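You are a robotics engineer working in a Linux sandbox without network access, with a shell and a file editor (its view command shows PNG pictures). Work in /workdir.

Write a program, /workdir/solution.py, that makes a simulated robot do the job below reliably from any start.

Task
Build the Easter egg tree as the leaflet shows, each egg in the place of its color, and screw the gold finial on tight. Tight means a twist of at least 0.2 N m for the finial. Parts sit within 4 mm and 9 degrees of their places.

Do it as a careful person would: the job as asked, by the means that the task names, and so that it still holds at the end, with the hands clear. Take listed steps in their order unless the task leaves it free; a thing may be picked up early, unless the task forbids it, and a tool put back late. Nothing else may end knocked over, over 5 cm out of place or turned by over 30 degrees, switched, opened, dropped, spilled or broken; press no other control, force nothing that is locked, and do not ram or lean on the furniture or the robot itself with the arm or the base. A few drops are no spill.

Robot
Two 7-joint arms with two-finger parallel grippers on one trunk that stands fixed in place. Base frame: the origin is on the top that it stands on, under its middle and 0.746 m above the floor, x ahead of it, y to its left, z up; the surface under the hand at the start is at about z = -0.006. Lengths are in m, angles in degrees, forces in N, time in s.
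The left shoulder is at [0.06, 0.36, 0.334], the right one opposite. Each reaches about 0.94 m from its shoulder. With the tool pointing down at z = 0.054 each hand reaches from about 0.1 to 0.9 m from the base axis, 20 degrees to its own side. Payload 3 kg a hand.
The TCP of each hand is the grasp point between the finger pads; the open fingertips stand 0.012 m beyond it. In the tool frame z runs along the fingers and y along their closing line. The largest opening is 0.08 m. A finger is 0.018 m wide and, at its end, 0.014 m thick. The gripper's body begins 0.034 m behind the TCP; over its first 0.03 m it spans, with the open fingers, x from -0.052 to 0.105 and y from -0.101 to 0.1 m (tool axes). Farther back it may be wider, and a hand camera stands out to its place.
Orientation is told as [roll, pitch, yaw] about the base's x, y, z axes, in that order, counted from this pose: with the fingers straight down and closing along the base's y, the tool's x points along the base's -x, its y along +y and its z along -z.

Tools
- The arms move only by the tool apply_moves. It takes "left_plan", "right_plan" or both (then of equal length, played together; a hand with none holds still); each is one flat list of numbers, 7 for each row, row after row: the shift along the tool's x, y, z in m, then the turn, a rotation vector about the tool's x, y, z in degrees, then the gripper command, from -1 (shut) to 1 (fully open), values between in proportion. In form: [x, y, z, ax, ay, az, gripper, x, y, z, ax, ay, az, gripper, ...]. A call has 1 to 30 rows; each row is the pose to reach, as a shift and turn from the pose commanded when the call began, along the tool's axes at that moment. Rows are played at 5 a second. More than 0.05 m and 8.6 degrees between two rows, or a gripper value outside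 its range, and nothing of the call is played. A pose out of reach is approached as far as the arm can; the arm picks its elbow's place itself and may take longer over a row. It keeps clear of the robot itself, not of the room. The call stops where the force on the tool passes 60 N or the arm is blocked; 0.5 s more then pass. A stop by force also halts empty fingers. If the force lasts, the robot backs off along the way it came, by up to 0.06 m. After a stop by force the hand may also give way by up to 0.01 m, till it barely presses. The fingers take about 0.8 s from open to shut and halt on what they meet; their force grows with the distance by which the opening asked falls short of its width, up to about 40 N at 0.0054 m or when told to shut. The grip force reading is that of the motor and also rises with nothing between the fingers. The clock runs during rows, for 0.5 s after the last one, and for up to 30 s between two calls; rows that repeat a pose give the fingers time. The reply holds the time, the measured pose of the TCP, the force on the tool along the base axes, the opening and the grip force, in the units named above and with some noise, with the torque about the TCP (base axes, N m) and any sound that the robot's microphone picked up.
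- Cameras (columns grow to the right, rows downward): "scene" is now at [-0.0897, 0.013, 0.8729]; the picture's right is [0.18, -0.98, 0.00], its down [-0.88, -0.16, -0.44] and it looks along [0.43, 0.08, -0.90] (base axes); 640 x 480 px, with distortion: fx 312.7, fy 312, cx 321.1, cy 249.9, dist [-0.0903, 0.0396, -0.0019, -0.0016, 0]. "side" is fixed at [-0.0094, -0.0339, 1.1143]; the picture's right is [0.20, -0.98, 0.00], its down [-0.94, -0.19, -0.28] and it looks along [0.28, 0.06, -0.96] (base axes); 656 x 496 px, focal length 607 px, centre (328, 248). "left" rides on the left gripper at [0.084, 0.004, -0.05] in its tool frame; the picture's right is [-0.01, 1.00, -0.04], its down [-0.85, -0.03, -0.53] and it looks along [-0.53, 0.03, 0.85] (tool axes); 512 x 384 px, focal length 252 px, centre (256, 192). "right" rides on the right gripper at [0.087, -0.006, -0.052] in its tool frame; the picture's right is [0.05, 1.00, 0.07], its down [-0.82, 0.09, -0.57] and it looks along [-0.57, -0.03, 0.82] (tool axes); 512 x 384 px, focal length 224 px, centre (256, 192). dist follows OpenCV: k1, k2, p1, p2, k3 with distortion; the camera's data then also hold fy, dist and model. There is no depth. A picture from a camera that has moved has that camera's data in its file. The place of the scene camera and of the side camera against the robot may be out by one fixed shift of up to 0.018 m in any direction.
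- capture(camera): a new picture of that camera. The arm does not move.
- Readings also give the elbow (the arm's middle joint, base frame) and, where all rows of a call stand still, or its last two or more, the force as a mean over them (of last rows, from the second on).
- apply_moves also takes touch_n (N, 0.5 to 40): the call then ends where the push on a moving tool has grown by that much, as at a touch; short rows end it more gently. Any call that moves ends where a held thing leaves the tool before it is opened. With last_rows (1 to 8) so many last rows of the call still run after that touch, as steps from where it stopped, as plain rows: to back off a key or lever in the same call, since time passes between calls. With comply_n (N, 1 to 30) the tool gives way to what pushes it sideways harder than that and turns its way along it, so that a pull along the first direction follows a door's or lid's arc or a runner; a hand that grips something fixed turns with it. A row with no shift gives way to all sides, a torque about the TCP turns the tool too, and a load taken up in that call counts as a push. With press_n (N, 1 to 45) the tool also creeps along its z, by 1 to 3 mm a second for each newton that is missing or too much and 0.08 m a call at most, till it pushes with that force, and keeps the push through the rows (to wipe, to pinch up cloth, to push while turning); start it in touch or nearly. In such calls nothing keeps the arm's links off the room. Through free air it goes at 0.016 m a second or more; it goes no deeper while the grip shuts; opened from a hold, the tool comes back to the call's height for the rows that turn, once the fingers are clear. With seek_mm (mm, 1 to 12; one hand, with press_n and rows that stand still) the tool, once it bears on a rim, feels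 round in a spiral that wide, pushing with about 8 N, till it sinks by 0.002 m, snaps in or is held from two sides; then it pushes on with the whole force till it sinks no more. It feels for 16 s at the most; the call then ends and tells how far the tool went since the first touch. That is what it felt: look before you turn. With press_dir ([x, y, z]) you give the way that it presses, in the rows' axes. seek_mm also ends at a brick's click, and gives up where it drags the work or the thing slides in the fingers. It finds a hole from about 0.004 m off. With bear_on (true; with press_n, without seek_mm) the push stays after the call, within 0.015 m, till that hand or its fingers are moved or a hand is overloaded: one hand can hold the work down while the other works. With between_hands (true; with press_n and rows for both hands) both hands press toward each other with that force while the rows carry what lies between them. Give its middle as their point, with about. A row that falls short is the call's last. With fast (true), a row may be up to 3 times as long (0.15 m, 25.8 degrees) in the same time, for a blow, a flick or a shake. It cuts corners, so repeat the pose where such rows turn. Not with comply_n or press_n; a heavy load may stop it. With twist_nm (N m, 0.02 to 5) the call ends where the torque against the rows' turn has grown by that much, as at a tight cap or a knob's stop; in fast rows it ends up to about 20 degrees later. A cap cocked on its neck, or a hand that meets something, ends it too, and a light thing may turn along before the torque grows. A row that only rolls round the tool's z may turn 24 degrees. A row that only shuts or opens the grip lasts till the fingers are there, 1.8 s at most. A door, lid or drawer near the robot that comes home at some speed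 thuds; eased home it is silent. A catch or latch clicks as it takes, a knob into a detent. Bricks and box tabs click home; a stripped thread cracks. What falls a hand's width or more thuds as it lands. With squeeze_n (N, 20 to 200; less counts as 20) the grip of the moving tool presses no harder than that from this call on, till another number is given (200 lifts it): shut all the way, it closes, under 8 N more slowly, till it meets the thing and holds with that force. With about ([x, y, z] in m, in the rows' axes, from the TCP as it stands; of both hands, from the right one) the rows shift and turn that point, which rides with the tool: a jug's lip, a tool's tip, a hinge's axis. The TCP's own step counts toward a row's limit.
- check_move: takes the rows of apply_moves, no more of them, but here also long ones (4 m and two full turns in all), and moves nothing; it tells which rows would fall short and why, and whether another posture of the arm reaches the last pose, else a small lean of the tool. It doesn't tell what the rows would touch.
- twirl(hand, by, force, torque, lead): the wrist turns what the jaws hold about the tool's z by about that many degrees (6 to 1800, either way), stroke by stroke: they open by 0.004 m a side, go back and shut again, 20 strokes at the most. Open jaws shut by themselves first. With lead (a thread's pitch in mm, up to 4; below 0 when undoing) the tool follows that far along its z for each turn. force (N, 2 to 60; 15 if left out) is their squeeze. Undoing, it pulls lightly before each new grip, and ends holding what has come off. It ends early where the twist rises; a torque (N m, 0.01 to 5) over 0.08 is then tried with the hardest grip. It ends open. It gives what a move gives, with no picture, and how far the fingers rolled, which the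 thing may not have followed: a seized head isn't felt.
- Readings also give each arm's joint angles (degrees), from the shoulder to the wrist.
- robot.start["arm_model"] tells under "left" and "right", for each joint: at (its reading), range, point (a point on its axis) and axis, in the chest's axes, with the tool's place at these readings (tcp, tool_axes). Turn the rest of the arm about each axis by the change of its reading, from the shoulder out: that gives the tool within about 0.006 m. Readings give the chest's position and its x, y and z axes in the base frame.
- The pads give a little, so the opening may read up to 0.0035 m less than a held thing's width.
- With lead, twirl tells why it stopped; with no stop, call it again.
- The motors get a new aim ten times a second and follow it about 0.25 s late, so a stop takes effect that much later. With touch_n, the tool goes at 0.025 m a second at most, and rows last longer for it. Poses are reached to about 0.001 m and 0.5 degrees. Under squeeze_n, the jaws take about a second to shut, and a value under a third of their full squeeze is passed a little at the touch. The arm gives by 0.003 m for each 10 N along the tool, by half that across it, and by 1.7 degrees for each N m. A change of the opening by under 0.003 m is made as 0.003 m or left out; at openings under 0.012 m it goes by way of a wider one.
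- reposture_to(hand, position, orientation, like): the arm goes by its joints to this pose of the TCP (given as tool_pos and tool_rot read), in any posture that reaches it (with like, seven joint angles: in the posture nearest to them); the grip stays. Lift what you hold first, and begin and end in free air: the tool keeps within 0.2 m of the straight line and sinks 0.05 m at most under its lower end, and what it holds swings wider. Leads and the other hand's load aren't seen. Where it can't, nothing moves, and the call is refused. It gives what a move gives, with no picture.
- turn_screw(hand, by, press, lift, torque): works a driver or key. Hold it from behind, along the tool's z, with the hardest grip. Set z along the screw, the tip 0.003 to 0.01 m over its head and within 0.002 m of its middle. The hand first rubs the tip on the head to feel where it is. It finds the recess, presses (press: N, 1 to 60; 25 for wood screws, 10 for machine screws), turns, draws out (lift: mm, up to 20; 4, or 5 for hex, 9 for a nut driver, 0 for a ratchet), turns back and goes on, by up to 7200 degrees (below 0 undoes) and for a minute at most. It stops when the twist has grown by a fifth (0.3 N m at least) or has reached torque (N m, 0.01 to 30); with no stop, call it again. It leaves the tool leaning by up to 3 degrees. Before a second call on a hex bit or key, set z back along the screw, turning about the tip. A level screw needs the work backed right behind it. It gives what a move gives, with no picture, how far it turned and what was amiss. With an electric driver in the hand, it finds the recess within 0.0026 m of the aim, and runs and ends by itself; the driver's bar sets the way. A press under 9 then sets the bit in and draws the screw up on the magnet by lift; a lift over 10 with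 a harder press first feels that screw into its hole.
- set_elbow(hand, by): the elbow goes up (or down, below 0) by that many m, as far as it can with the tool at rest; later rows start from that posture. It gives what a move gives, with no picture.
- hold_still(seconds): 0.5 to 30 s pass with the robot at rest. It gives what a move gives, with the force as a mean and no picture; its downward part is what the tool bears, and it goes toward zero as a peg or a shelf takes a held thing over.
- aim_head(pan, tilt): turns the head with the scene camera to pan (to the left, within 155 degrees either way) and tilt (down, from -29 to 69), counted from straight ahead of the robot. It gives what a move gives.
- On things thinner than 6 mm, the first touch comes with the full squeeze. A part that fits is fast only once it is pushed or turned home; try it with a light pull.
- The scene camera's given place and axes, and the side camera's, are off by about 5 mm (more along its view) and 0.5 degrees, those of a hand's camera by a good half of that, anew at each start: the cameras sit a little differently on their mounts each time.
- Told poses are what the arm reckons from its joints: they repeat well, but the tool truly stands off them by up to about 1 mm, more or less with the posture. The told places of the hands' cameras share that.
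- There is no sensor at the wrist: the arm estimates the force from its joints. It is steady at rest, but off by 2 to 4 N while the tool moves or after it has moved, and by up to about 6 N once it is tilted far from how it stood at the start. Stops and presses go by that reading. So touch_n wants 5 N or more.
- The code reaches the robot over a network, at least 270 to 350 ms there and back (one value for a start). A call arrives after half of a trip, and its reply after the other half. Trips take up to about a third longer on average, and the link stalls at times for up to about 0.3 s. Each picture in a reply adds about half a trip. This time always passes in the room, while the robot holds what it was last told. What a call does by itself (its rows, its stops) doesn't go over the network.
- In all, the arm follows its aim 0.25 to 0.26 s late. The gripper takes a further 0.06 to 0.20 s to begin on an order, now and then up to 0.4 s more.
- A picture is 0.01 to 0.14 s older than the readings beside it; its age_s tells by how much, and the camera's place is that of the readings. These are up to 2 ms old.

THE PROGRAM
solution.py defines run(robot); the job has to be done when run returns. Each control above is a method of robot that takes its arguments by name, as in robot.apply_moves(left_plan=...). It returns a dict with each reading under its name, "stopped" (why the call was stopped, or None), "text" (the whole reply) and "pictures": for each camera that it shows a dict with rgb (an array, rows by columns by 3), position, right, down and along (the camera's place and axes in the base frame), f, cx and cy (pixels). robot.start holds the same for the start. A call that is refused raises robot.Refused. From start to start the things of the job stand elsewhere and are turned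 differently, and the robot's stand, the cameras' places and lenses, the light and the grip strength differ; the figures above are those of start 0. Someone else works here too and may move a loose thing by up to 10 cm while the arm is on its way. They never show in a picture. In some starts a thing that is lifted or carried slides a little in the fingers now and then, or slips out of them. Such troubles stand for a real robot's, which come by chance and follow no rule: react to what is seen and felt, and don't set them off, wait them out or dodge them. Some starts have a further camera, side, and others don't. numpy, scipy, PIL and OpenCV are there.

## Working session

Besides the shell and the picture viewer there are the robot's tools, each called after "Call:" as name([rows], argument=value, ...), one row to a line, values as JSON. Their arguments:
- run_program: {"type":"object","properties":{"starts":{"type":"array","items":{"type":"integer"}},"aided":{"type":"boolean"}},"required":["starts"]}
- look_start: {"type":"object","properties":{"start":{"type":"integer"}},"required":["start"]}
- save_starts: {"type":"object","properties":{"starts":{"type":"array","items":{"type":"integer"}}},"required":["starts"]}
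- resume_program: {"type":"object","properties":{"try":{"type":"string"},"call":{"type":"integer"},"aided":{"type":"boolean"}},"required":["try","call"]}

Start 0 reads:
t: 0.0
left_tool_pos: [0.6006, 0.3519, 0.2934]
left_tool_rot: [0.0, 0.0, 0.1]
left_contact_force: [0.0, 0.0, 0.0]
left_wrist_torque: [0.0, 0.0, 0.0]
left_grip_width: 0.0799
left_grasp_force: 0.0
left_joint angles: [1.4, 1.1, -0.5, 123.2, 0.1, 55.7, 0.9]
left_elbow: [0.1489, 0.3589, 0.6482]
right_tool_pos: [0.5773, -0.1589, 0.2931]
right_tool_rot: [0.0, 0.0, 0.0]
right_contact_force: [0.0, 0.0, 0.0]
right_wrist_torque: [0.0, 0.0, 0.0]
right_grip_width: 0.0799
right_grasp_force: 0.1
right_joint angles: [14.7, 3.5, 6.7, 120.2, -0.5, 56.3, 21.6]
right_elbow: [0.155, -0.3251, 0.644]
chest position: [0.0002, 0.0002, 0.3338]
chest axes: [[1.0, -0.0003, 0.0], [0.0003, 1.0, 0.0], [0.0, 0.0, 1.0]]
head pan, tilt: [10.4, 63.9]
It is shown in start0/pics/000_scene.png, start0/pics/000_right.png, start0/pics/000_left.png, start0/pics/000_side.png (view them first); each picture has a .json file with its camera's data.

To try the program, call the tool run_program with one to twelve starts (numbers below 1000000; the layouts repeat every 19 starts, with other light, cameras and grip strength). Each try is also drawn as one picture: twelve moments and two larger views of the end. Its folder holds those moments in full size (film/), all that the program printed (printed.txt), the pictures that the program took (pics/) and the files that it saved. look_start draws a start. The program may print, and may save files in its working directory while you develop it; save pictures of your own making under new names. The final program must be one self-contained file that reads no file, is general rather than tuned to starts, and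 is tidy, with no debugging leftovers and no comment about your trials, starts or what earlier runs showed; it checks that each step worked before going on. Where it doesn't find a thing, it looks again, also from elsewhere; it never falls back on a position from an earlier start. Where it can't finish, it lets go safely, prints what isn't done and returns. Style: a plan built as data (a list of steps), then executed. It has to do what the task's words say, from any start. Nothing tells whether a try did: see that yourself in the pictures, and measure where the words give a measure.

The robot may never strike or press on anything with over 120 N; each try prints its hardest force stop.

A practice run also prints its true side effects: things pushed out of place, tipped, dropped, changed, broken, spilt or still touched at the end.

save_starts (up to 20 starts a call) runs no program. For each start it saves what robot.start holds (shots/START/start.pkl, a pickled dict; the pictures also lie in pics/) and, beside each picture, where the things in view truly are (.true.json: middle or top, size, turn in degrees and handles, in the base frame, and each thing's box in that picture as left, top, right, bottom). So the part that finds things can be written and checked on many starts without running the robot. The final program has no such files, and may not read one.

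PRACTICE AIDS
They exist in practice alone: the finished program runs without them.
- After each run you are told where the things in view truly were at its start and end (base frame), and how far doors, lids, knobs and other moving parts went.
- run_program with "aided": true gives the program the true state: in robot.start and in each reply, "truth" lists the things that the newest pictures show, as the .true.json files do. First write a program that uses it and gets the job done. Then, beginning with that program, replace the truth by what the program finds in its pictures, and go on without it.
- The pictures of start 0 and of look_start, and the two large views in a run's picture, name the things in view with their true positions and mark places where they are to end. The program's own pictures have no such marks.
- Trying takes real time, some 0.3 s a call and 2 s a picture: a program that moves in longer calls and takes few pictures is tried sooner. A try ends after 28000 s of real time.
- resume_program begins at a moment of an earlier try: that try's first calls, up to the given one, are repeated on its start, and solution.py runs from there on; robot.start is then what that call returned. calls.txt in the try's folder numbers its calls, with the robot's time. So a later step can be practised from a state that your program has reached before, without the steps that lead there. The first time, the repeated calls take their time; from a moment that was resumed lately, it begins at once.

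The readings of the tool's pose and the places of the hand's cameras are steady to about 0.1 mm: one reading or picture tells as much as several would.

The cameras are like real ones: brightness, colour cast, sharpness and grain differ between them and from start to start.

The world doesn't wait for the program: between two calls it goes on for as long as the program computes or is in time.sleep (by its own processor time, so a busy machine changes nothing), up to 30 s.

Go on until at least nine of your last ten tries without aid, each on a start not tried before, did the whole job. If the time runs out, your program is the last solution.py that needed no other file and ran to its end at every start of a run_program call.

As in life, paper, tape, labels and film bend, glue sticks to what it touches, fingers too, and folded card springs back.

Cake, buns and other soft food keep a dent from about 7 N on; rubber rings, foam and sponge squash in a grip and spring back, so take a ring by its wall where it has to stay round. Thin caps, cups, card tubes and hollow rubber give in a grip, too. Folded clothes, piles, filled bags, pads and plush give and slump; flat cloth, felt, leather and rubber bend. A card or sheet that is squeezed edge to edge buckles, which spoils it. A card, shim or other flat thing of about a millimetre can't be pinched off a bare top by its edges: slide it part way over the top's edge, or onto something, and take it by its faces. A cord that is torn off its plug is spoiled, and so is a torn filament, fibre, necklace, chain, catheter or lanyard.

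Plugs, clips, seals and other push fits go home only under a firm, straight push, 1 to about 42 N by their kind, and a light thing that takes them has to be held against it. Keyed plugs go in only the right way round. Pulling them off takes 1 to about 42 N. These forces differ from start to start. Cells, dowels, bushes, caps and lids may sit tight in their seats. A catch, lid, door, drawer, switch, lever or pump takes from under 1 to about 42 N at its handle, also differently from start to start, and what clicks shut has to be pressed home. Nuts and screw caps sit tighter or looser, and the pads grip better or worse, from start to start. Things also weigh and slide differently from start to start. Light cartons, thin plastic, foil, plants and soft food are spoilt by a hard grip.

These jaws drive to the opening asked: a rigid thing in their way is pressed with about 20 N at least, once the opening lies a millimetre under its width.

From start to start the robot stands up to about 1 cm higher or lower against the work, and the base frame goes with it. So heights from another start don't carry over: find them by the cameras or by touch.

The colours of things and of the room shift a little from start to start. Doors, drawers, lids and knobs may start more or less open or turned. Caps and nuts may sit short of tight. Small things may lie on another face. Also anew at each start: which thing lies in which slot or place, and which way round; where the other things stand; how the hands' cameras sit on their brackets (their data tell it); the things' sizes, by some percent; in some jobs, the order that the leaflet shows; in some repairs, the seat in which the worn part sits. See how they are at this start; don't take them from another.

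```bash
cd /workdir; ls -laR . | head -50; for f in start0/pics/*.json; do echo $f; cat $f; echo; done; nproc; free -g; python3 -V
```

```text
.:
total 16
drwxr-xr-x  4 agent agent 4096 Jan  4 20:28 .
drwxr-xr-x 22 root  root  4096 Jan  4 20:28 ..
drwxr-xr-x  2 agent agent 4096 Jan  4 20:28 pics
drwxr-xr-x  3 agent agent 4096 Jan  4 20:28 start0

./pics:
total 8
drwxr-xr-x 2 agent agent 4096 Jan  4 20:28 .
drwxr-xr-x 4 agent agent 4096 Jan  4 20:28 ..

./start0:
total 12
drwxr-xr-x 3 agent agent 4096 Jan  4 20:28 .
drwxr-xr-x 4 agent agent 4096 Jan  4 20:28 ..
drwxr-xr-x 2 agent agent 4096 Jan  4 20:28 pics

./start0/pics:
total 1440
drwxr-xr-x 2 agent agent   4096 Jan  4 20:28 .
drwxr-xr-x 3 agent agent   4096 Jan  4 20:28 ..
-rw-r--r-- 1 agent agent    198 Jan  1  1970 000_left.json
-rw-r--r-- 1 agent agent 245956 Jan  1  1970 000_left.png
-rw-r--r-- 1 agent agent    201 Jan  1  1970 000_right.json
-rw-r--r-- 1 agent agent 245404 Jan  1  1970 000_right.png
-rw-r--r-- 1 agent agent    277 Jan  1  1970 000_scene.json
-rw-r--r-- 1 agent agent 452914 Jan  1  1970 000_scene.png
-rw-r--r-- 1 agent agent    200 Jan  1  1970 000_side.json
-rw-r--r-- 1 agent agent 499667 Jan  1  1970 000_side.png
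start0/pics/000_left.json
{"position": [0.5174, 0.3563, 0.3435], "right": [0.0108, 0.9991, 0.0411], "down": [0.8483, -0.0309, 0.5287], "along": [0.5294, 0.0292, -0.8478], "f": 251.5, "cx": 256.0, "cy": 192.0, "age_s": 0.041}
start0/pics/000_right.json
{"position": [0.4907, -0.1657, 0.3456], "right": [-0.0542, 0.9959, -0.0727], "down": [0.8161, 0.0861, 0.5714], "along": [0.5753, -0.0284, -0.8174], "f": 223.6, "cx": 256.0, "cy": 192.0, "age_s": 0.049}
start0/pics/000_scene.json
{"position": [-0.0897, 0.013, 0.8729], "right": [0.1801, -0.9836, 0.0], "down": [-0.8832, -0.1617, -0.4402], "along": [0.433, 0.0793, -0.8979], "f": 312.7, "cx": 321.1, "cy": 249.9, "fy": 312.0, "dist": [-0.0903, 0.0396, -0.0019, -0.0016, 0], "model": "radial", "age_s": 0.025}
start0/pics/000_side.json
{"position": [-0.0094, -0.0339, 1.1143], "right": [0.1966, -0.9805, 0.0], "down": [-0.9401, -0.1885, -0.2841], "along": [0.2785, 0.0559, -0.9588], "f": 606.7, "cx": 328.0, "cy": 248.0, "age_s": 0.032}
2
               total        used        free      shared  buff/cache   available
Mem:               3           0           3           0           0           3
Swap:              0           0           0
Python 3.13.15
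```

View /workdir/start0/pics/000_scene.png

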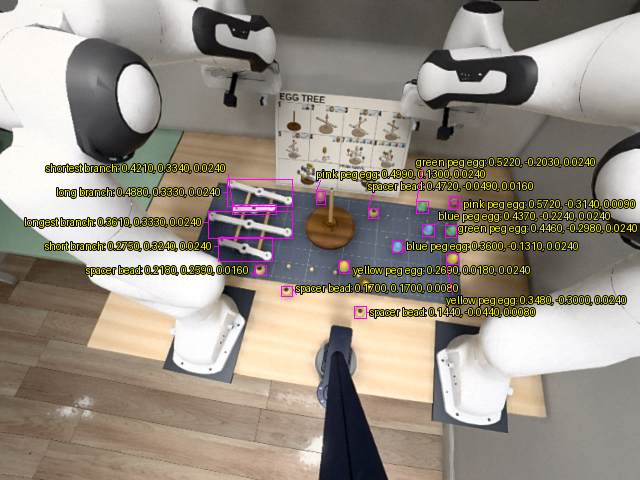

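View /workdir/start0/pics/000_right.png

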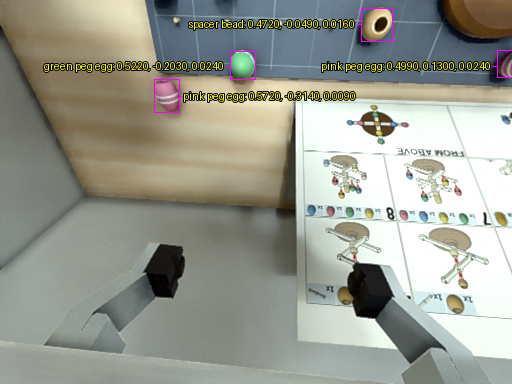

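View /workdir/start0/pics/000_left.png

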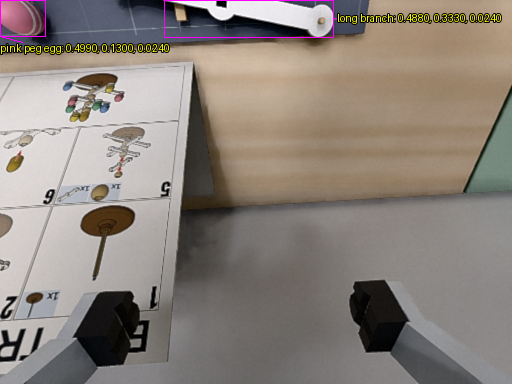

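View /workdir/start0/pics/000_side.png

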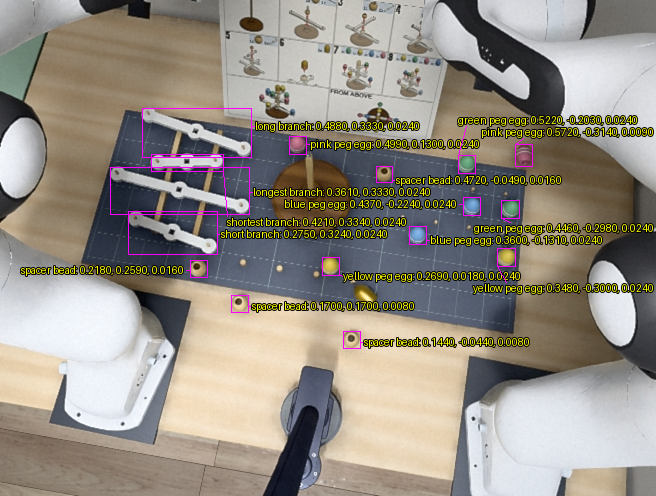

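Call:
save_starts(starts=[0,1,2,3,4,5,6,7,8])

```text
shots/0: start.pkl, pics/000_scene.true.json, pics/000_right.true.json, pics/000_left.true.json, pics/000_side.true.json
shots/1: start.pkl, pics/000_scene.true.json, pics/000_right.true.json, pics/000_left.true.json, pics/000_side.true.json
shots/2: start.pkl, pics/000_scene.true.json, pics/000_right.true.json, pics/000_left.true.json, pics/000_side.true.json
shots/3: start.pkl, pics/000_scene.true.json, pics/000_right.true.json, pics/000_left.true.json, pics/000_side.true.json
shots/4: start.pkl, pics/000_scene.true.json, pics/000_right.true.json, pics/000_left.true.json, pics/000_side.true.json
shots/5: start.pkl, pics/000_scene.true.json, pics/000_right.true.json, pics/000_left.true.json, pics/000_side.true.json
shots/6: start.pkl, pics/000_scene.true.json, pics/000_right.true.json, pics/000_left.true.json, pics/000_side.true.json
shots/7: start.pkl, pics/000_scene.true.json, pics/000_right.true.json, pics/000_left.true.json, pics/000_side.true.json
shots/8: start.pkl, pics/000_scene.true.json, pics/000_right.true.json, pics/000_left.true.json, pics/000_side.true.json
```

Call:
look_start(start=1)

```text
t: 0.0
left_tool_pos: [0.4781, 0.3953, 0.2998]
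left_tool_rot: [0.0, 0.1, 0.0]
left_contact_force: [0.0, 0.0, 0.0]
left_wrist_torque: [0.0, 0.0, 0.0]
left_grip_width: 0.08
left_grasp_force: 0.0
left_joint angles: [-5.9, -19.9, 1.0, 144.8, 0.4, 55.1, -5.1]
left_elbow: [0.03, 0.3551, 0.6589]
right_tool_pos: [0.6106, -0.1381, 0.3212]
right_tool_rot: [0.0, 0.0, -0.1]
right_contact_force: [0.0, 0.0, 0.0]
right_wrist_torque: [0.0, 0.0, 0.0]
right_grip_width: 0.08
right_grasp_force: 0.0
right_joint angles: [17.0, 8.4, 5.2, 109.5, -0.8, 62.1, 22.7]
right_elbow: [0.1799, -0.316, 0.635]
chest position: [0.0001, -0.0001, 0.334]
chest axes: [[1.0, 0.0, 0.0], [0.0, 1.0, 0.0], [0.0, 0.0, 1.0]]
head pan, tilt: [-1.3, 62.1]
pictures: runs/002_start1/pics/000_scene.png, runs/002_start1/pics/000_right.png, runs/002_start1/pics/000_left.png, runs/002_start1/pics/000_side.png
```

```bash
cd /workdir; ls shots/0/pics; python3 -c "
import json,pickle
for c in ['scene','side']:
    d=json.load(open(f'shots/0/pics/000_{c}.true.json'))
    print(type(d))
    for x in (d if isinstance(d,list) else d.items()): print(x)
s=pickle.load(open('shots/0/start.pkl','rb'))
for k,v in s.items():
    if k!='pictures': print(k,v)
for k,v in s['pictures'].items(): print(k,{a:b for a,b in v.items() if a!='rgb'})
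"; python3 -c "import cv2,scipy,numpy;print(cv2.__version__,scipy.__version__,numpy.__version__)"; pip list 2>/dev/null; which gcc g++ cc
```

```text
000_left.json
000_left.png
000_left.true.json
000_right.json
000_right.png
000_right.true.json
000_scene.json
000_scene.png
000_scene.true.json
000_side.json
000_side.png
000_side.true.json
<class 'dict'>
('time_s', 0.0)
('things', [{'name': 'longest branch', 'centre': [0.361, 0.333, 0.024], 'size': [0.279, 0.031, 0.02], 'yaw': 86.0, 'tilt': 0, 'foot_top_z': [0.014, 0.034], 'box': [208, 211, 292, 238]}, {'name': 'spacer bead', 'centre': [0.472, -0.049, 0.016], 'size': [0.03, 0.029, 0.028], 'yaw': -168.0, 'tilt': 0, 'foot_top_z': [0.002, 0.03], 'box': [368, 208, 378, 218]}, {'name': 'pink peg egg', 'centre': [0.499, 0.13, 0.024], 'size': [0.032, 0.032, 0.044], 'yaw': 79.0, 'tilt': 0, 'foot_top_z': [0.002, 0.046], 'box': [316, 191, 325, 204]}, {'name': 'blue peg egg', 'centre': [0.437, -0.224, 0.024], 'size': [0.032, 0.032, 0.044], 'yaw': -119.0, 'tilt': 0, 'foot_top_z': [0.002, 0.046], 'box': [422, 224, 434, 236]}, {'name': 'long branch', 'centre': [0.488, 0.333, 0.024], 'size': [0.234, 0.031, 0.02], 'yaw': 80.0, 'tilt': 0, 'foot_top_z': [0.014, 0.034], 'box': [227, 179, 292, 206]}, {'name': 'spacer bead', 'centre': [0.218, 0.259, 0.016], 'size': [0.03, 0.029, 0.028], 'yaw': -115.0, 'tilt': 0, 'foot_top_z': [0.002, 0.03], 'box': [255, 265, 266, 275]}, {'name': 'yellow peg egg', 'centre': [0.269, 0.018, 0.024], 'size': [0.032, 0.032, 0.044], 'yaw': 102.0, 'tilt': 0, 'foot_top_z': [0.002, 0.046], 'box': [339, 260, 349, 273]}, {'name': 'green peg egg', 'centre': [0.446, -0.298, 0.024], 'size': [0.032, 0.032, 0.044], 'yaw': 145.0, 'tilt': 0, 'foot_top_z': [0.002, 0.046], 'box': [445, 225, 456, 237]}, {'name': 'short branch', 'centre':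 [0.275, 0.324, 0.024], 'size': [0.179, 0.031, 0.02], 'yaw': 80.0, 'tilt': 0, 'foot_top_z': [0.014, 0.034], 'box': [218, 237, 272, 261]}, {'name': 'spacer bead', 'centre': [0.17, 0.17, 0.008], 'size': [0.03, 0.029, 0.028], 'yaw': 75.0, 'tilt': 0, 'foot_top_z': [-0.006, 0.022], 'box': [281, 286, 292, 296]}, {'name': 'blue peg egg', 'centre': [0.36, -0.131, 0.024], 'size': [0.032, 0.032, 0.044], 'yaw': -44.0, 'tilt': 0, 'foot_top_z': [0.002, 0.046], 'box': [392, 241, 402, 252]}, {'name': 'pink peg egg', 'centre': [0.572, -0.314, 0.009], 'size': [0.032, 0.032, 0.044], 'yaw': 101.0, 'tilt': 100, 'foot_top_z': [-0.016, 0.035], 'box': [449, 196, 459, 209]}, {'name': 'shortest branch', 'centre': [0.421, 0.334, 0.024], 'size': [0.139, 0.031, 0.02], 'yaw': 102.0, 'tilt': 0, 'foot_top_z': [0.014, 0.034], 'box': [232, 204, 276, 214]}, {'name': 'spacer bead', 'centre': [0.144, -0.044, 0.008], 'size': [0.03, 0.029, 0.028], 'yaw': 6.0, 'tilt': 0, 'foot_top_z': [-0.006, 0.022], 'box': [354, 306, 366, 318]}, {'name': 'green peg egg', 'centre': [0.522, -0.203, 0.024], 'size': [0.032, 0.032, 0.044], 'yaw': -56.0, 'tilt': 0, 'foot_top_z': [0.002, 0.046], 'box': [416, 201, 428, 213]}, {'name': 'yellow peg egg', 'centre': [0.348, -0.3, 0.024], 'size': [0.032, 0.032, 0.044], 'yaw': -141.0, 'tilt': 0, 'foot_top_z': [0.002, 0.046], 'box': [446, 253, 458, 264]}])
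<class 'dict'>
('time_s', 0.0)
('things', [{'name': 'longest branch', 'centre': [0.361, 0.333, 0.024], 'size': [0.279, 0.031, 0.02], 'yaw': 86.0, 'tilt': 0, 'foot_top_z': [0.014, 0.034], 'box': [110, 167, 249, 214]}, {'name': 'spacer bead', 'centre': [0.472, -0.049, 0.016], 'size': [0.03, 0.029, 0.028], 'yaw': -168.0, 'tilt': 0, 'foot_top_z': [0.002, 0.03], 'box': [376, 166, 392, 182]}, {'name': 'pink peg egg', 'centre': [0.499, 0.13, 0.024], 'size': [0.032, 0.032, 0.044], 'yaw': 79.0, 'tilt': 0, 'foot_top_z': [0.002, 0.046], 'box': [289, 136, 306, 154]}, {'name': 'blue peg egg', 'centre': [0.437, -0.224, 0.024], 'size': [0.032, 0.032, 0.044], 'yaw': -119.0, 'tilt': 0, 'foot_top_z': [0.002, 0.046], 'box': [463, 197, 480, 215]}, {'name': 'long branch', 'centre': [0.488, 0.333, 0.024], 'size': [0.234, 0.031, 0.02], 'yaw': 80.0, 'tilt': 0, 'foot_top_z': [0.014, 0.034], 'box': [142, 108, 251, 157]}, {'name': 'spacer bead', 'centre': [0.218, 0.259, 0.016], 'size': [0.03, 0.029, 0.028], 'yaw': -115.0, 'tilt': 0, 'foot_top_z': [0.002, 0.03], 'box': [190, 260, 207, 277]}, {'name': 'yellow peg egg', 'centre': [0.269, 0.018, 0.024], 'size': [0.032, 0.032, 0.044], 'yaw': 102.0, 'tilt': 0, 'foot_top_z': [0.002, 0.046], 'box': [322, 257, 339, 275]}, {'name': 'green peg egg', 'centre': [0.446, -0.298, 0.024], 'size': [0.032, 0.032, 0.044], 'yaw': 145.0, 'tilt': 0, 'foot_top_z': [0.002, 0.046], 'box': [501, 200, 519, 218]}, {'name': 'short branch', 'centre': [0.275, 0.324, 0.024], 'size': [0.179, 0.031, 0.02], 'yaw': 80.0, 'tilt': 0, 'foot_top_z': [0.014, 0.034], 'box': [128, 211, 217, 254]}, {'name': 'spacer bead', 'centre': [0.17, 0.17, 0.008], 'size': [0.03, 0.029, 0.028], 'yaw': 75.0, 'tilt': 0, 'foot_top_z': [-0.006, 0.022], 'box': [231, 295, 248, 312]}, {'name': 'blue peg egg', 'centre':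 [0.36, -0.131, 0.024], 'size': [0.032, 0.032, 0.044], 'yaw': -44.0, 'tilt': 0, 'foot_top_z': [0.002, 0.046], 'box': [409, 226, 426, 244]}, {'name': 'pink peg egg', 'centre': [0.572, -0.314, 0.009], 'size': [0.032, 0.032, 0.044], 'yaw': 101.0, 'tilt': 100, 'foot_top_z': [-0.016, 0.035], 'box': [515, 144, 532, 166]}, {'name': 'shortest branch', 'centre': [0.421, 0.334, 0.024], 'size': [0.139, 0.031, 0.02], 'yaw': 102.0, 'tilt': 0, 'foot_top_z': [0.014, 0.034], 'box': [151, 154, 223, 171]}, {'name': 'spacer bead', 'centre': [0.144, -0.044, 0.008], 'size': [0.03, 0.029, 0.028], 'yaw': 6.0, 'tilt': 0, 'foot_top_z': [-0.006, 0.022], 'box': [343, 331, 360, 348]}, {'name': 'green peg egg', 'centre': [0.522, -0.203, 0.024], 'size': [0.032, 0.032, 0.044], 'yaw': -56.0, 'tilt': 0, 'foot_top_z': [0.002, 0.046], 'box': [458, 155, 475, 173]}, {'name': 'yellow peg egg', 'centre': [0.348, -0.3, 0.024], 'size': [0.032, 0.032, 0.044], 'yaw': -141.0, 'tilt': 0, 'foot_top_z': [0.002, 0.046], 'box': [497, 248, 515, 266]}])
stopped None
text t: 0.0
left_tool_pos: [0.6006, 0.3519, 0.2934]
left_tool_rot: [0.0, 0.0, 0.1]
left_contact_force: [0.0, 0.0, 0.0]
left_wrist_torque: [0.0, 0.0, 0.0]
left_grip_width: 0.0799
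left_grasp_force: 0.0
left_joint angles: [1.4, 1.1, -0.5, 123.2, 0.1, 55.7, 0.9]
left_elbow: [0.1489, 0.3589, 0.6482]
right_tool_pos: [0.5773, -0.1589, 0.2931]
right_tool_rot: [0.0, 0.0, 0.0]
right_contact_force: [0.0, 0.0, 0.0]
right_wrist_torque: [0.0, 0.0, 0.0]
right_grip_width: 0.0799
right_grasp_force: 0.1
right_joint angles: [14.7, 3.5, 6.7, 120.2, -0.5, 56.3, 21.6]
right_elbow: [0.155, -0.3251, 0.644]
chest position: [0.0002, 0.0002, 0.3338]
chest axes: [[1.0, -0.0003, 0.0], [0.0003, 1.0, 0.0], [0.0, 0.0, 1.0]]
head pan, tilt: [10.4, 63.9]
t 0.0
left_tool_pos [0.6006, 0.3519, 0.2934]
left_tool_rot [0.0, 0.0, 0.1]
left_contact_force [0.0, 0.0, 0.0]
left_wrist_torque [0.0, 0.0, 0.0]
left_grip_width 0.0799
left_grasp_force 0.0
left_joint angles [1.4, 1.1, -0.5, 123.2, 0.1, 55.7, 0.9]
left_elbow [0.1489, 0.3589, 0.6482]
right_tool_pos [0.5773, -0.1589, 0.2931]
right_tool_rot [0.0, 0.0, 0.0]
right_contact_force [0.0, 0.0, 0.0]
right_wrist_torque [0.0, 0.0, 0.0]
right_grip_width 0.0799
right_grasp_force 0.1
right_joint angles [14.7, 3.5, 6.7, 120.2, -0.5, 56.3, 21.6]
right_elbow [0.155, -0.3251, 0.644]
chest position [0.0002, 0.0002, 0.3338]
chest axes [[1.0, -0.0003, 0.0], [0.0003, 1.0, 0.0], [0.0, 0.0, 1.0]]
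head pan, tilt [10.4, 63.9]
arm_model {'left': {'at': [1.37, 1.11, -0.53, 123.17, 0.05, 55.71, 0.91], 'range': [[-164.0, 164.0], [-99.0, 99.0], [-164.0, 164.0], [6.0, 174.0], [-164.0, 164.0], [-33.0, 179.0], [-209.0, 119.0]], 'point': [[0.06, 0.36, 0.0], [0.06, 0.36, 0.0], [0.0661, 0.3599, 0.316], [0.1486, 0.3587, 0.3144], [0.5123, 0.3534, 0.1663], [0.5123, 0.3534, 0.1663], [0.6003, 0.3521, 0.0593]], 'axis': [[0.0, 0.0, -1.0], [0.0239, 0.9997, 0.0], [-0.0194, 0.0005, -0.9998], [0.0146, 0.9999, 0.0002], [-0.8263, 0.0119, 0.5632], [0.0141, 0.9999, -0.0006], [-0.0002, 0.0006, 1.0]], 'slides': [False, False, False, False, False, False, False], 'tcp': [0.6004, 0.352, -0.0407], 'tool_axes': [[-1.0, -0.0018, -0.0002], [-0.0018, 1.0, -0.0006], [0.0002, -0.0006, -1.0]]}, 'right': {'at': [14.7, 3.55, 6.65, 120.15, -0.51, 56.32, 21.6], 'range': [[-164.0, 164.0], [-99.0, 99.0], [-164.0, 164.0], [6.0, 174.0], [-164.0, 164.0], [-33.0, 179.0], [-209.0, 119.0]], 'point': [[0.06, -0.36, 0.0], [0.06, -0.36, 0.0], [0.0789, -0.355, 0.3154], [0.1556, -0.325, 0.3104], [0.4955, -0.1911, 0.1661], [0.4955, -0.1911, 0.1661], [0.5773, -0.1587, 0.0591]], 'axis': [[0.0, 0.0, 1.0], [-0.2538, 0.9673, 0.0], [0.0598, 0.0157, 0.9981], [-0.3639, 0.9314, 0.0072], [0.7737, 0.3065, -0.5545], [-0.3685, 0.9296, -0.0002], [0.0002, -0.0001, -1.0]], 'slides': [False, False, False, False, False, False, False], 'tcp': [0.5773, -0.1587, -0.0409], 'tool_axes': [[-1.0, -0.0003, -0.0002], [-0.0003, 1.0, -0.0001], [0.0002, -0.0001, -1.0]]}}
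scene {'position': array([-0.0897,  0.013 ,  0.8729]), 'right': array([ 0.1801, -0.9836,  0.    ]), 'down': array([-0.8832, -0.1617, -0.4402]), 'along': array([ 0.433 ,  0.0793, -0.8979]), 'f': 312.7, 'cx': 321.1, 'cy': 249.9, 'fy': 312.0, 'dist': array([-0.0903,  0.0396, -0.0019, -0.0016,  0.    ]), 'model': 'radial', 'age_s': 0.025}
right {'position': array([ 0.4907, -0.1657,  0.3456]), 'right': array([-0.0542,  0.9959, -0.0727]), 'down': array([0.8161, 0.0861, 0.5714]), 'along': array([ 0.5753, -0.0284, -0.8174]), 'f': 223.6, 'cx': 256.0, 'cy': 192.0, 'age_s': 0.049}
left {'position': array([0.5174, 0.3563, 0.3435]), 'right': array([0.0108, 0.9991, 0.0411]), 'down': array([ 0.8483, -0.0309,  0.5287]), 'along': array([ 0.5294,  0.0292, -0.8478]), 'f': 251.5, 'cx': 256.0, 'cy': 192.0, 'age_s': 0.041}
side {'position': array([-0.0094, -0.0339,  1.1143]), 'right': array([ 0.1966, -0.9805,  0.    ]), 'down': array([-0.9401, -0.1885, -0.2841]), 'along': array([ 0.2785,  0.0559, -0.9588]), 'f': 606.7, 'cx': 328.0, 'cy': 248.0, 'age_s': 0.032}
4.12.0 1.16.1 2.3.5which: no gcc in (/usr/local/sbin:/usr/local/bin:/usr/sbin:/usr/bin:/sbin:/bin)
which: no g++ in (/usr/local/sbin:/usr/local/bin:/usr/sbin:/usr/bin:/sbin:/bin)
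which: no cc in (/usr/local/sbin:/usr/local/bin:/usr/sbin:/usr/bin:/sbin:/bin)
```

View /workdir/runs/002_start1/pics/000_side.png

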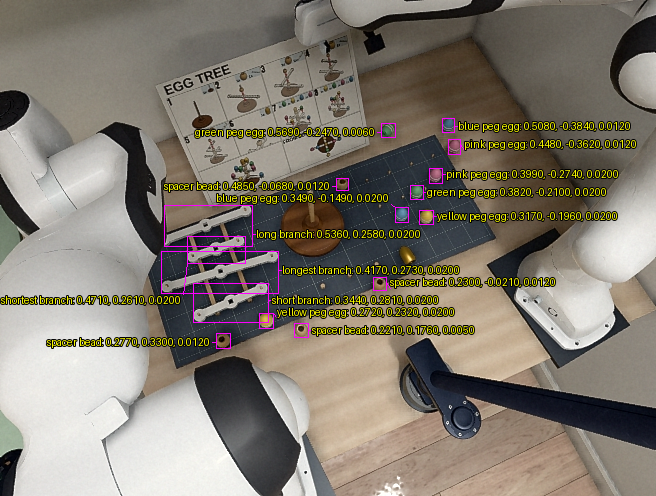

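```bash
cd /workdir; mkdir -p view; python3 -c "
from PIL import Image
im=Image.open('shots/0/pics/000_side.png').crop((80,0,560,360)).resize((1440,1080),Image.LANCZOS); im.save('view/a.png')
W=Image.new('RGB',(1920,1440))
for i in range(9):
    W.paste(Image.open(f'shots/{i}/pics/000_scene.png').resize((640,480)),(640*(i%3),480*(i//3)))
W.save('view/b.png')
"
python3 -c "
import json,pickle
for i in range(9):
    T={}
    for c in ['scene','side','left','right']:
        for t in json.load(open(f'/workdir/shots/{i}/pics/000_{c}.true.json'))['things']:
            T[(t['name'],tuple(t.get('centre',())))]=t
    s=pickle.load(open(f'/workdir/shots/{i}/start.pkl','rb'))
    print(i,s['head pan, tilt'],[(k,v['rgb'].shape[:2],v['f'],v.get('model')) for k,v in s['pictures'].items()])
    print('   ',' | '.join(f\"{k[0].replace(' peg egg','').replace('spacer ','').replace(' branch','')} {k[1]}\"+(f\" T{t['tilt']}\" if t['tilt'] else '') for k,t in sorted(T.items())))
    print('   ',{k[0]:t['size'] for k,t in T.items()})
"
```

```text
0 [10.4, 63.9] [('scene', (480, 640), 312.7, 'radial'), ('right', (384, 512), 223.6, None), ('left', (384, 512), 251.5, None), ('side', (496, 656), 606.7, None)]
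    blue (0.36, -0.131, 0.024) | blue (0.437, -0.224, 0.024) | green (0.446, -0.298, 0.024) | green (0.522, -0.203, 0.024) | long (0.488, 0.333, 0.024) | longest (0.361, 0.333, 0.024) | pink (0.499, 0.13, 0.024) | pink (0.572, -0.314, 0.009) T100 | short (0.275, 0.324, 0.024) | shortest (0.421, 0.334, 0.024) | bead (0.144, -0.044, 0.008) | bead (0.17, 0.17, 0.008) | bead (0.218, 0.259, 0.016) | bead (0.472, -0.049, 0.016) | yellow (0.269, 0.018, 0.024) | yellow (0.348, -0.3, 0.024)
    {'longest branch': [0.279, 0.031, 0.02], 'spacer bead': [0.03, 0.029, 0.028], 'pink peg egg': [0.032, 0.032, 0.044], 'blue peg egg': [0.032, 0.032, 0.044], 'long branch': [0.234, 0.031, 0.02], 'yellow peg egg': [0.032, 0.032, 0.044], 'green peg egg': [0.032, 0.032, 0.044], 'short branch': [0.179, 0.031, 0.02], 'shortest branch': [0.139, 0.031, 0.02]}
1 [-1.3, 62.1] [('scene', (480, 640), 267.9, 'radial'), ('right', (384, 512), 239.5, None), ('left', (384, 512), 233.3, None), ('side', (496, 656), 492.8, None)]
    blue (0.349, -0.149, 0.02) | blue (0.508, -0.384, 0.012) | green (0.382, -0.21, 0.02) | green (0.569, -0.247, 0.006) T100 | long (0.536, 0.258, 0.02) | longest (0.417, 0.273, 0.02) | pink (0.399, -0.274, 0.02) | pink (0.448, -0.362, 0.012) | short (0.344, 0.281, 0.02) | shortest (0.471, 0.261, 0.02) | bead (0.221, 0.176, 0.005) | bead (0.23, -0.021, 0.012) | bead (0.277, 0.33, 0.012) | bead (0.485, -0.068, 0.012) | yellow (0.272, 0.232, 0.02) | yellow (0.317, -0.196, 0.02)
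    {'longest branch': [0.259, 0.029, 0.019], 'spacer bead': [0.028, 0.027, 0.026], 'pink peg egg': [0.029, 0.029, 0.041], 'blue peg egg': [0.029, 0.029, 0.041], 'long branch': [0.217, 0.029, 0.019], 'yellow peg egg': [0.029, 0.029, 0.041], 'green peg egg': [0.029, 0.029, 0.041], 'short branch': [0.166, 0.029, 0.019], 'shortest branch': [0.129, 0.029, 0.019]}
2 [-3.1, 64.5] [('scene', (480, 640), 265.7, 'radial'), ('right', (384, 512), 206.1, None), ('left', (384, 512), 242.4, None), ('side', (496, 656), 634.7, None)]
    blue (0.206, 0.274, 0.028) | blue (0.35, -0.117, 0.028) | green (0.232, -0.176, 0.028) | green (0.325, -0.183, 0.028) | long (0.445, 0.265, 0.028) | longest (0.344, 0.278, 0.028) | pink (0.347, -0.322, 0.028) | pink (0.565, -0.243, 0.014) T100 | short (0.28, 0.286, 0.028) | shortest (0.395, 0.267, 0.028) | bead (0.098, -0.032, 0.013) | bead (0.169, 0.05, 0.013) | bead (0.38, -0.284, 0.021) | bead (0.482, -0.093, 0.021) | yellow (0.397, -0.209, 0.028) | yellow (0.445, -0.369, 0.02)
    {'longest branch': [0.264, 0.029, 0.019], 'spacer bead': [0.029, 0.027, 0.026], 'pink peg egg': [0.03, 0.03, 0.041], 'blue peg egg': [0.03, 0.03, 0.041], 'long branch': [0.221, 0.029, 0.019], 'yellow peg egg': [0.03, 0.03, 0.041], 'green peg egg': [0.03, 0.03, 0.041], 'short branch': [0.169, 0.029, 0.019], 'shortest branch': [0.131, 0.029, 0.019]}
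3 [4.6, 63.9] [('scene', (480, 640), 352.2, 'radial'), ('right', (384, 512), 205.5, None), ('left', (384, 512), 222.2, None), ('side', (496, 656), 583.9, None)]
    blue (0.349, -0.159, 0.027) | blue (0.474, -0.12, 0.027) | green (0.253, -0.121, 0.027) | green (0.336, -0.326, 0.027) | long (0.545, 0.292, 0.027) | longest (0.429, 0.289, 0.027) | pink (0.454, -0.238, 0.027) | pink (0.504, -0.196, 0.027) | short (0.358, 0.289, 0.027) | shortest (0.491, 0.279, 0.027) | bead (0.211, 0.069, 0.011) | bead (0.23, -0.002, 0.019) | bead (0.421, -0.205, 0.019) | bead (0.489, -0.339, 0.019) | yellow (0.262, 0.233, 0.027) | yellow (0.381, -0.056, 0.027)
    {'longest branch': [0.275, 0.031, 0.02], 'spacer bead': [0.03, 0.029, 0.028], 'pink peg egg': [0.031, 0.031, 0.043], 'blue peg egg': [0.031, 0.031, 0.043], 'long branch': [0.231, 0.031, 0.02], 'yellow peg egg': [0.031, 0.031, 0.043], 'green peg egg': [0.031, 0.031, 0.043], 'short branch': [0.177, 0.031, 0.02], 'shortest branch': [0.137, 0.031, 0.02]}
4 [2.9, 61.8] [('scene', (480, 640), 304.1, 'radial'), ('right', (384, 512), 220.4, None), ('left', (384, 512), 235.3, None), ('side', (496, 656), 480.4, None)]
    blue (0.558, -0.265, 0.024) | blue (0.598, -0.129, 0.009) T100 | green (0.329, 0.185, 0.024) | green (0.404, -0.187, 0.024) | long (0.455, 0.331, 0.024) | longest (0.361, 0.321, 0.024) | pink (0.327, -0.086, 0.024) | pink (0.41, -0.121, 0.024) | short (0.277, 0.318, 0.024) | shortest (0.409, 0.335, 0.024) | bead (0.19, 0.303, 0.016) | bead (0.232, 0.234, 0.016) | bead (0.368, -0.368, 0.008) T180 | bead (0.457, 0.008, 0.016) | yellow (0.479, -0.098, 0.024) | yellow (0.484, -0.317, 0.016)
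    {'longest branch': [0.275, 0.03, 0.02], 'spacer bead': [0.03, 0.029, 0.028], 'pink peg egg': [0.031, 0.031, 0.043], 'blue peg egg': [0.031, 0.031, 0.043], 'long branch': [0.231, 0.03, 0.02], 'yellow peg egg': [0.031, 0.031, 0.043], 'green peg egg': [0.031, 0.031, 0.043], 'short branch': [0.177, 0.03, 0.02], 'shortest branch': [0.137, 0.03, 0.02]}
5 [-1.2, 63.5] [('scene', (480, 640), 284.4, 'radial'), ('right', (384, 512), 218.0, None), ('left', (384, 512), 204.8, None), ('side', (496, 656), 534.0, None)]
    blue (0.479, -0.006, 0.024) | blue (0.553, -0.302, 0.016) | green (0.17, 0.288, 0.024) | green (0.589, -0.152, 0.01) T100 | long (0.429, 0.318, 0.024) | longest (0.315, 0.296, 0.024) | pink (0.212, 0.206, 0.024) | pink (0.489, -0.319, 0.016) | short (0.265, 0.302, 0.024) | shortest (0.371, 0.303, 0.024) | bead (0.143, 0.107, 0.009) | bead (0.187, -0.091, 0.009) | bead (0.372, -0.245, 0.016) | bead (0.49, 0.05, 0.016) | yellow (0.371, -0.158, 0.024) | yellow (0.457, -0.181, 0.024)
    {'longest branch': [0.26, 0.029, 0.019], 'spacer bead': [0.028, 0.027, 0.026], 'pink peg egg': [0.03, 0.03, 0.041], 'blue peg egg': [0.03, 0.03, 0.041], 'long branch': [0.218, 0.029, 0.019], 'yellow peg egg': [0.03, 0.03, 0.041], 'green peg egg': [0.03, 0.03, 0.041], 'short branch': [0.167, 0.029, 0.019], 'shortest branch': [0.129, 0.029, 0.019]}
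6 [1.9, 60.6] [('scene', (480, 640), 309.0, 'radial'), ('right', (384, 512), 236.2, None), ('left', (384, 512), 223.1, None), ('side', (496, 656), 613.2, None)]
    blue (0.315, -0.071, 0.027) | blue (0.352, -0.361, 0.013) T100 | green (0.293, -0.154, 0.027) | green (0.573, -0.24, 0.013) T100 | long (0.431, 0.317, 0.027) | longest (0.327, 0.301, 0.027) | pink (0.205, 0.29, 0.027) | pink (0.437, -0.236, 0.027) | short (0.248, 0.294, 0.027) | shortest (0.377, 0.292, 0.027) | bead (0.198, 0.197, 0.019) | bead (0.205, -0.143, 0.019) | bead (0.491, -0.166, 0.019) | bead (0.523, -0.3, 0.019) | yellow (0.35, -0.141, 0.027) | yellow (0.526, -0.035, 0.016) T64
    {'longest branch': [0.262, 0.029, 0.019], 'spacer bead': [0.029, 0.027, 0.026], 'pink peg egg': [0.03, 0.03, 0.041], 'blue peg egg': [0.03, 0.03, 0.041], 'long branch': [0.22, 0.029, 0.019], 'yellow peg egg': [0.03, 0.03, 0.041], 'green peg egg': [0.03, 0.03, 0.041], 'short branch': [0.168, 0.029, 0.019], 'shortest branch': [0.13, 0.029, 0.019]}
7 [-3.7, 64.0] [('scene', (480, 640), 323.0, 'radial'), ('right', (384, 512), 240.1, None), ('left', (384, 512), 220.9, None), ('side', (496, 656), 668.5, None)]
    blue (0.22, 0.139, 0.024) | blue (0.364, -0.431, 0.016) | green (0.355, -0.315, 0.023) | green (0.469, -0.43, 0.016) | long (0.472, 0.226, 0.024) | longest (0.361, 0.234, 0.024) | pink (0.403, -0.26, 0.023) | pink (0.426, -0.372, 0.024) T1 | short (0.277, 0.227, 0.02) T6 | shortest (0.412, 0.218, 0.024) | bead (0.168, 0.045, 0.008) | bead (0.209, -0.156, 0.016) | bead (0.267, -0.121, 0.016) | bead (0.348, -0.123, 0.016) | yellow (0.334, -0.263, 0.023) | yellow (0.344, -0.204, 0.023)
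    {'longest branch': [0.266, 0.029, 0.019], 'spacer bead': [0.029, 0.028, 0.027], 'pink peg egg': [0.03, 0.03, 0.042], 'blue peg egg': [0.03, 0.03, 0.042], 'long branch': [0.223, 0.029, 0.019], 'yellow peg egg': [0.03, 0.03, 0.042], 'green peg egg': [0.03, 0.03, 0.042], 'short branch': [0.171, 0.029, 0.019], 'shortest branch': [0.133, 0.029, 0.019]}
8 [-3.0, 62.2] [('scene', (480, 640), 389.0, 'radial'), ('right', (384, 512), 223.2, None), ('left', (384, 512), 238.2, None), ('side', (496, 656), 542.1, None)]
    blue (0.24, -0.174, 0.019) | blue (0.572, -0.273, 0.005) T100 | green (0.398, -0.372, 0.011) | green (0.487, -0.166, 0.019) | long (0.526, 0.263, 0.019) | longest (0.401, 0.266, 0.019) | pink (0.426, -0.286, 0.019) | pink (0.46, -0.375, 0.011) | short (0.318, 0.279, 0.019) | shortest (0.459, 0.271, 0.019) | bead (0.178, -0.056, 0.003) | bead (0.193, 0.117, 0.003) | bead (0.255, 0.318, 0.011) | bead (0.469, -0.051, 0.011) | yellow (0.349, -0.278, 0.019) | yellow (0.51, -0.302, 0.019)
    {'longest branch': [0.268, 0.03, 0.019], 'spacer bead': [0.029, 0.028, 0.027], 'pink peg egg': [0.031, 0.031, 0.042], 'blue peg egg': [0.031, 0.031, 0.042], 'long branch': [0.225, 0.03, 0.019], 'yellow peg egg': [0.031, 0.031, 0.042], 'green peg egg': [0.031, 0.031, 0.042], 'short branch': [0.172, 0.03, 0.019], 'shortest branch': [0.134, 0.03, 0.019]}
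```

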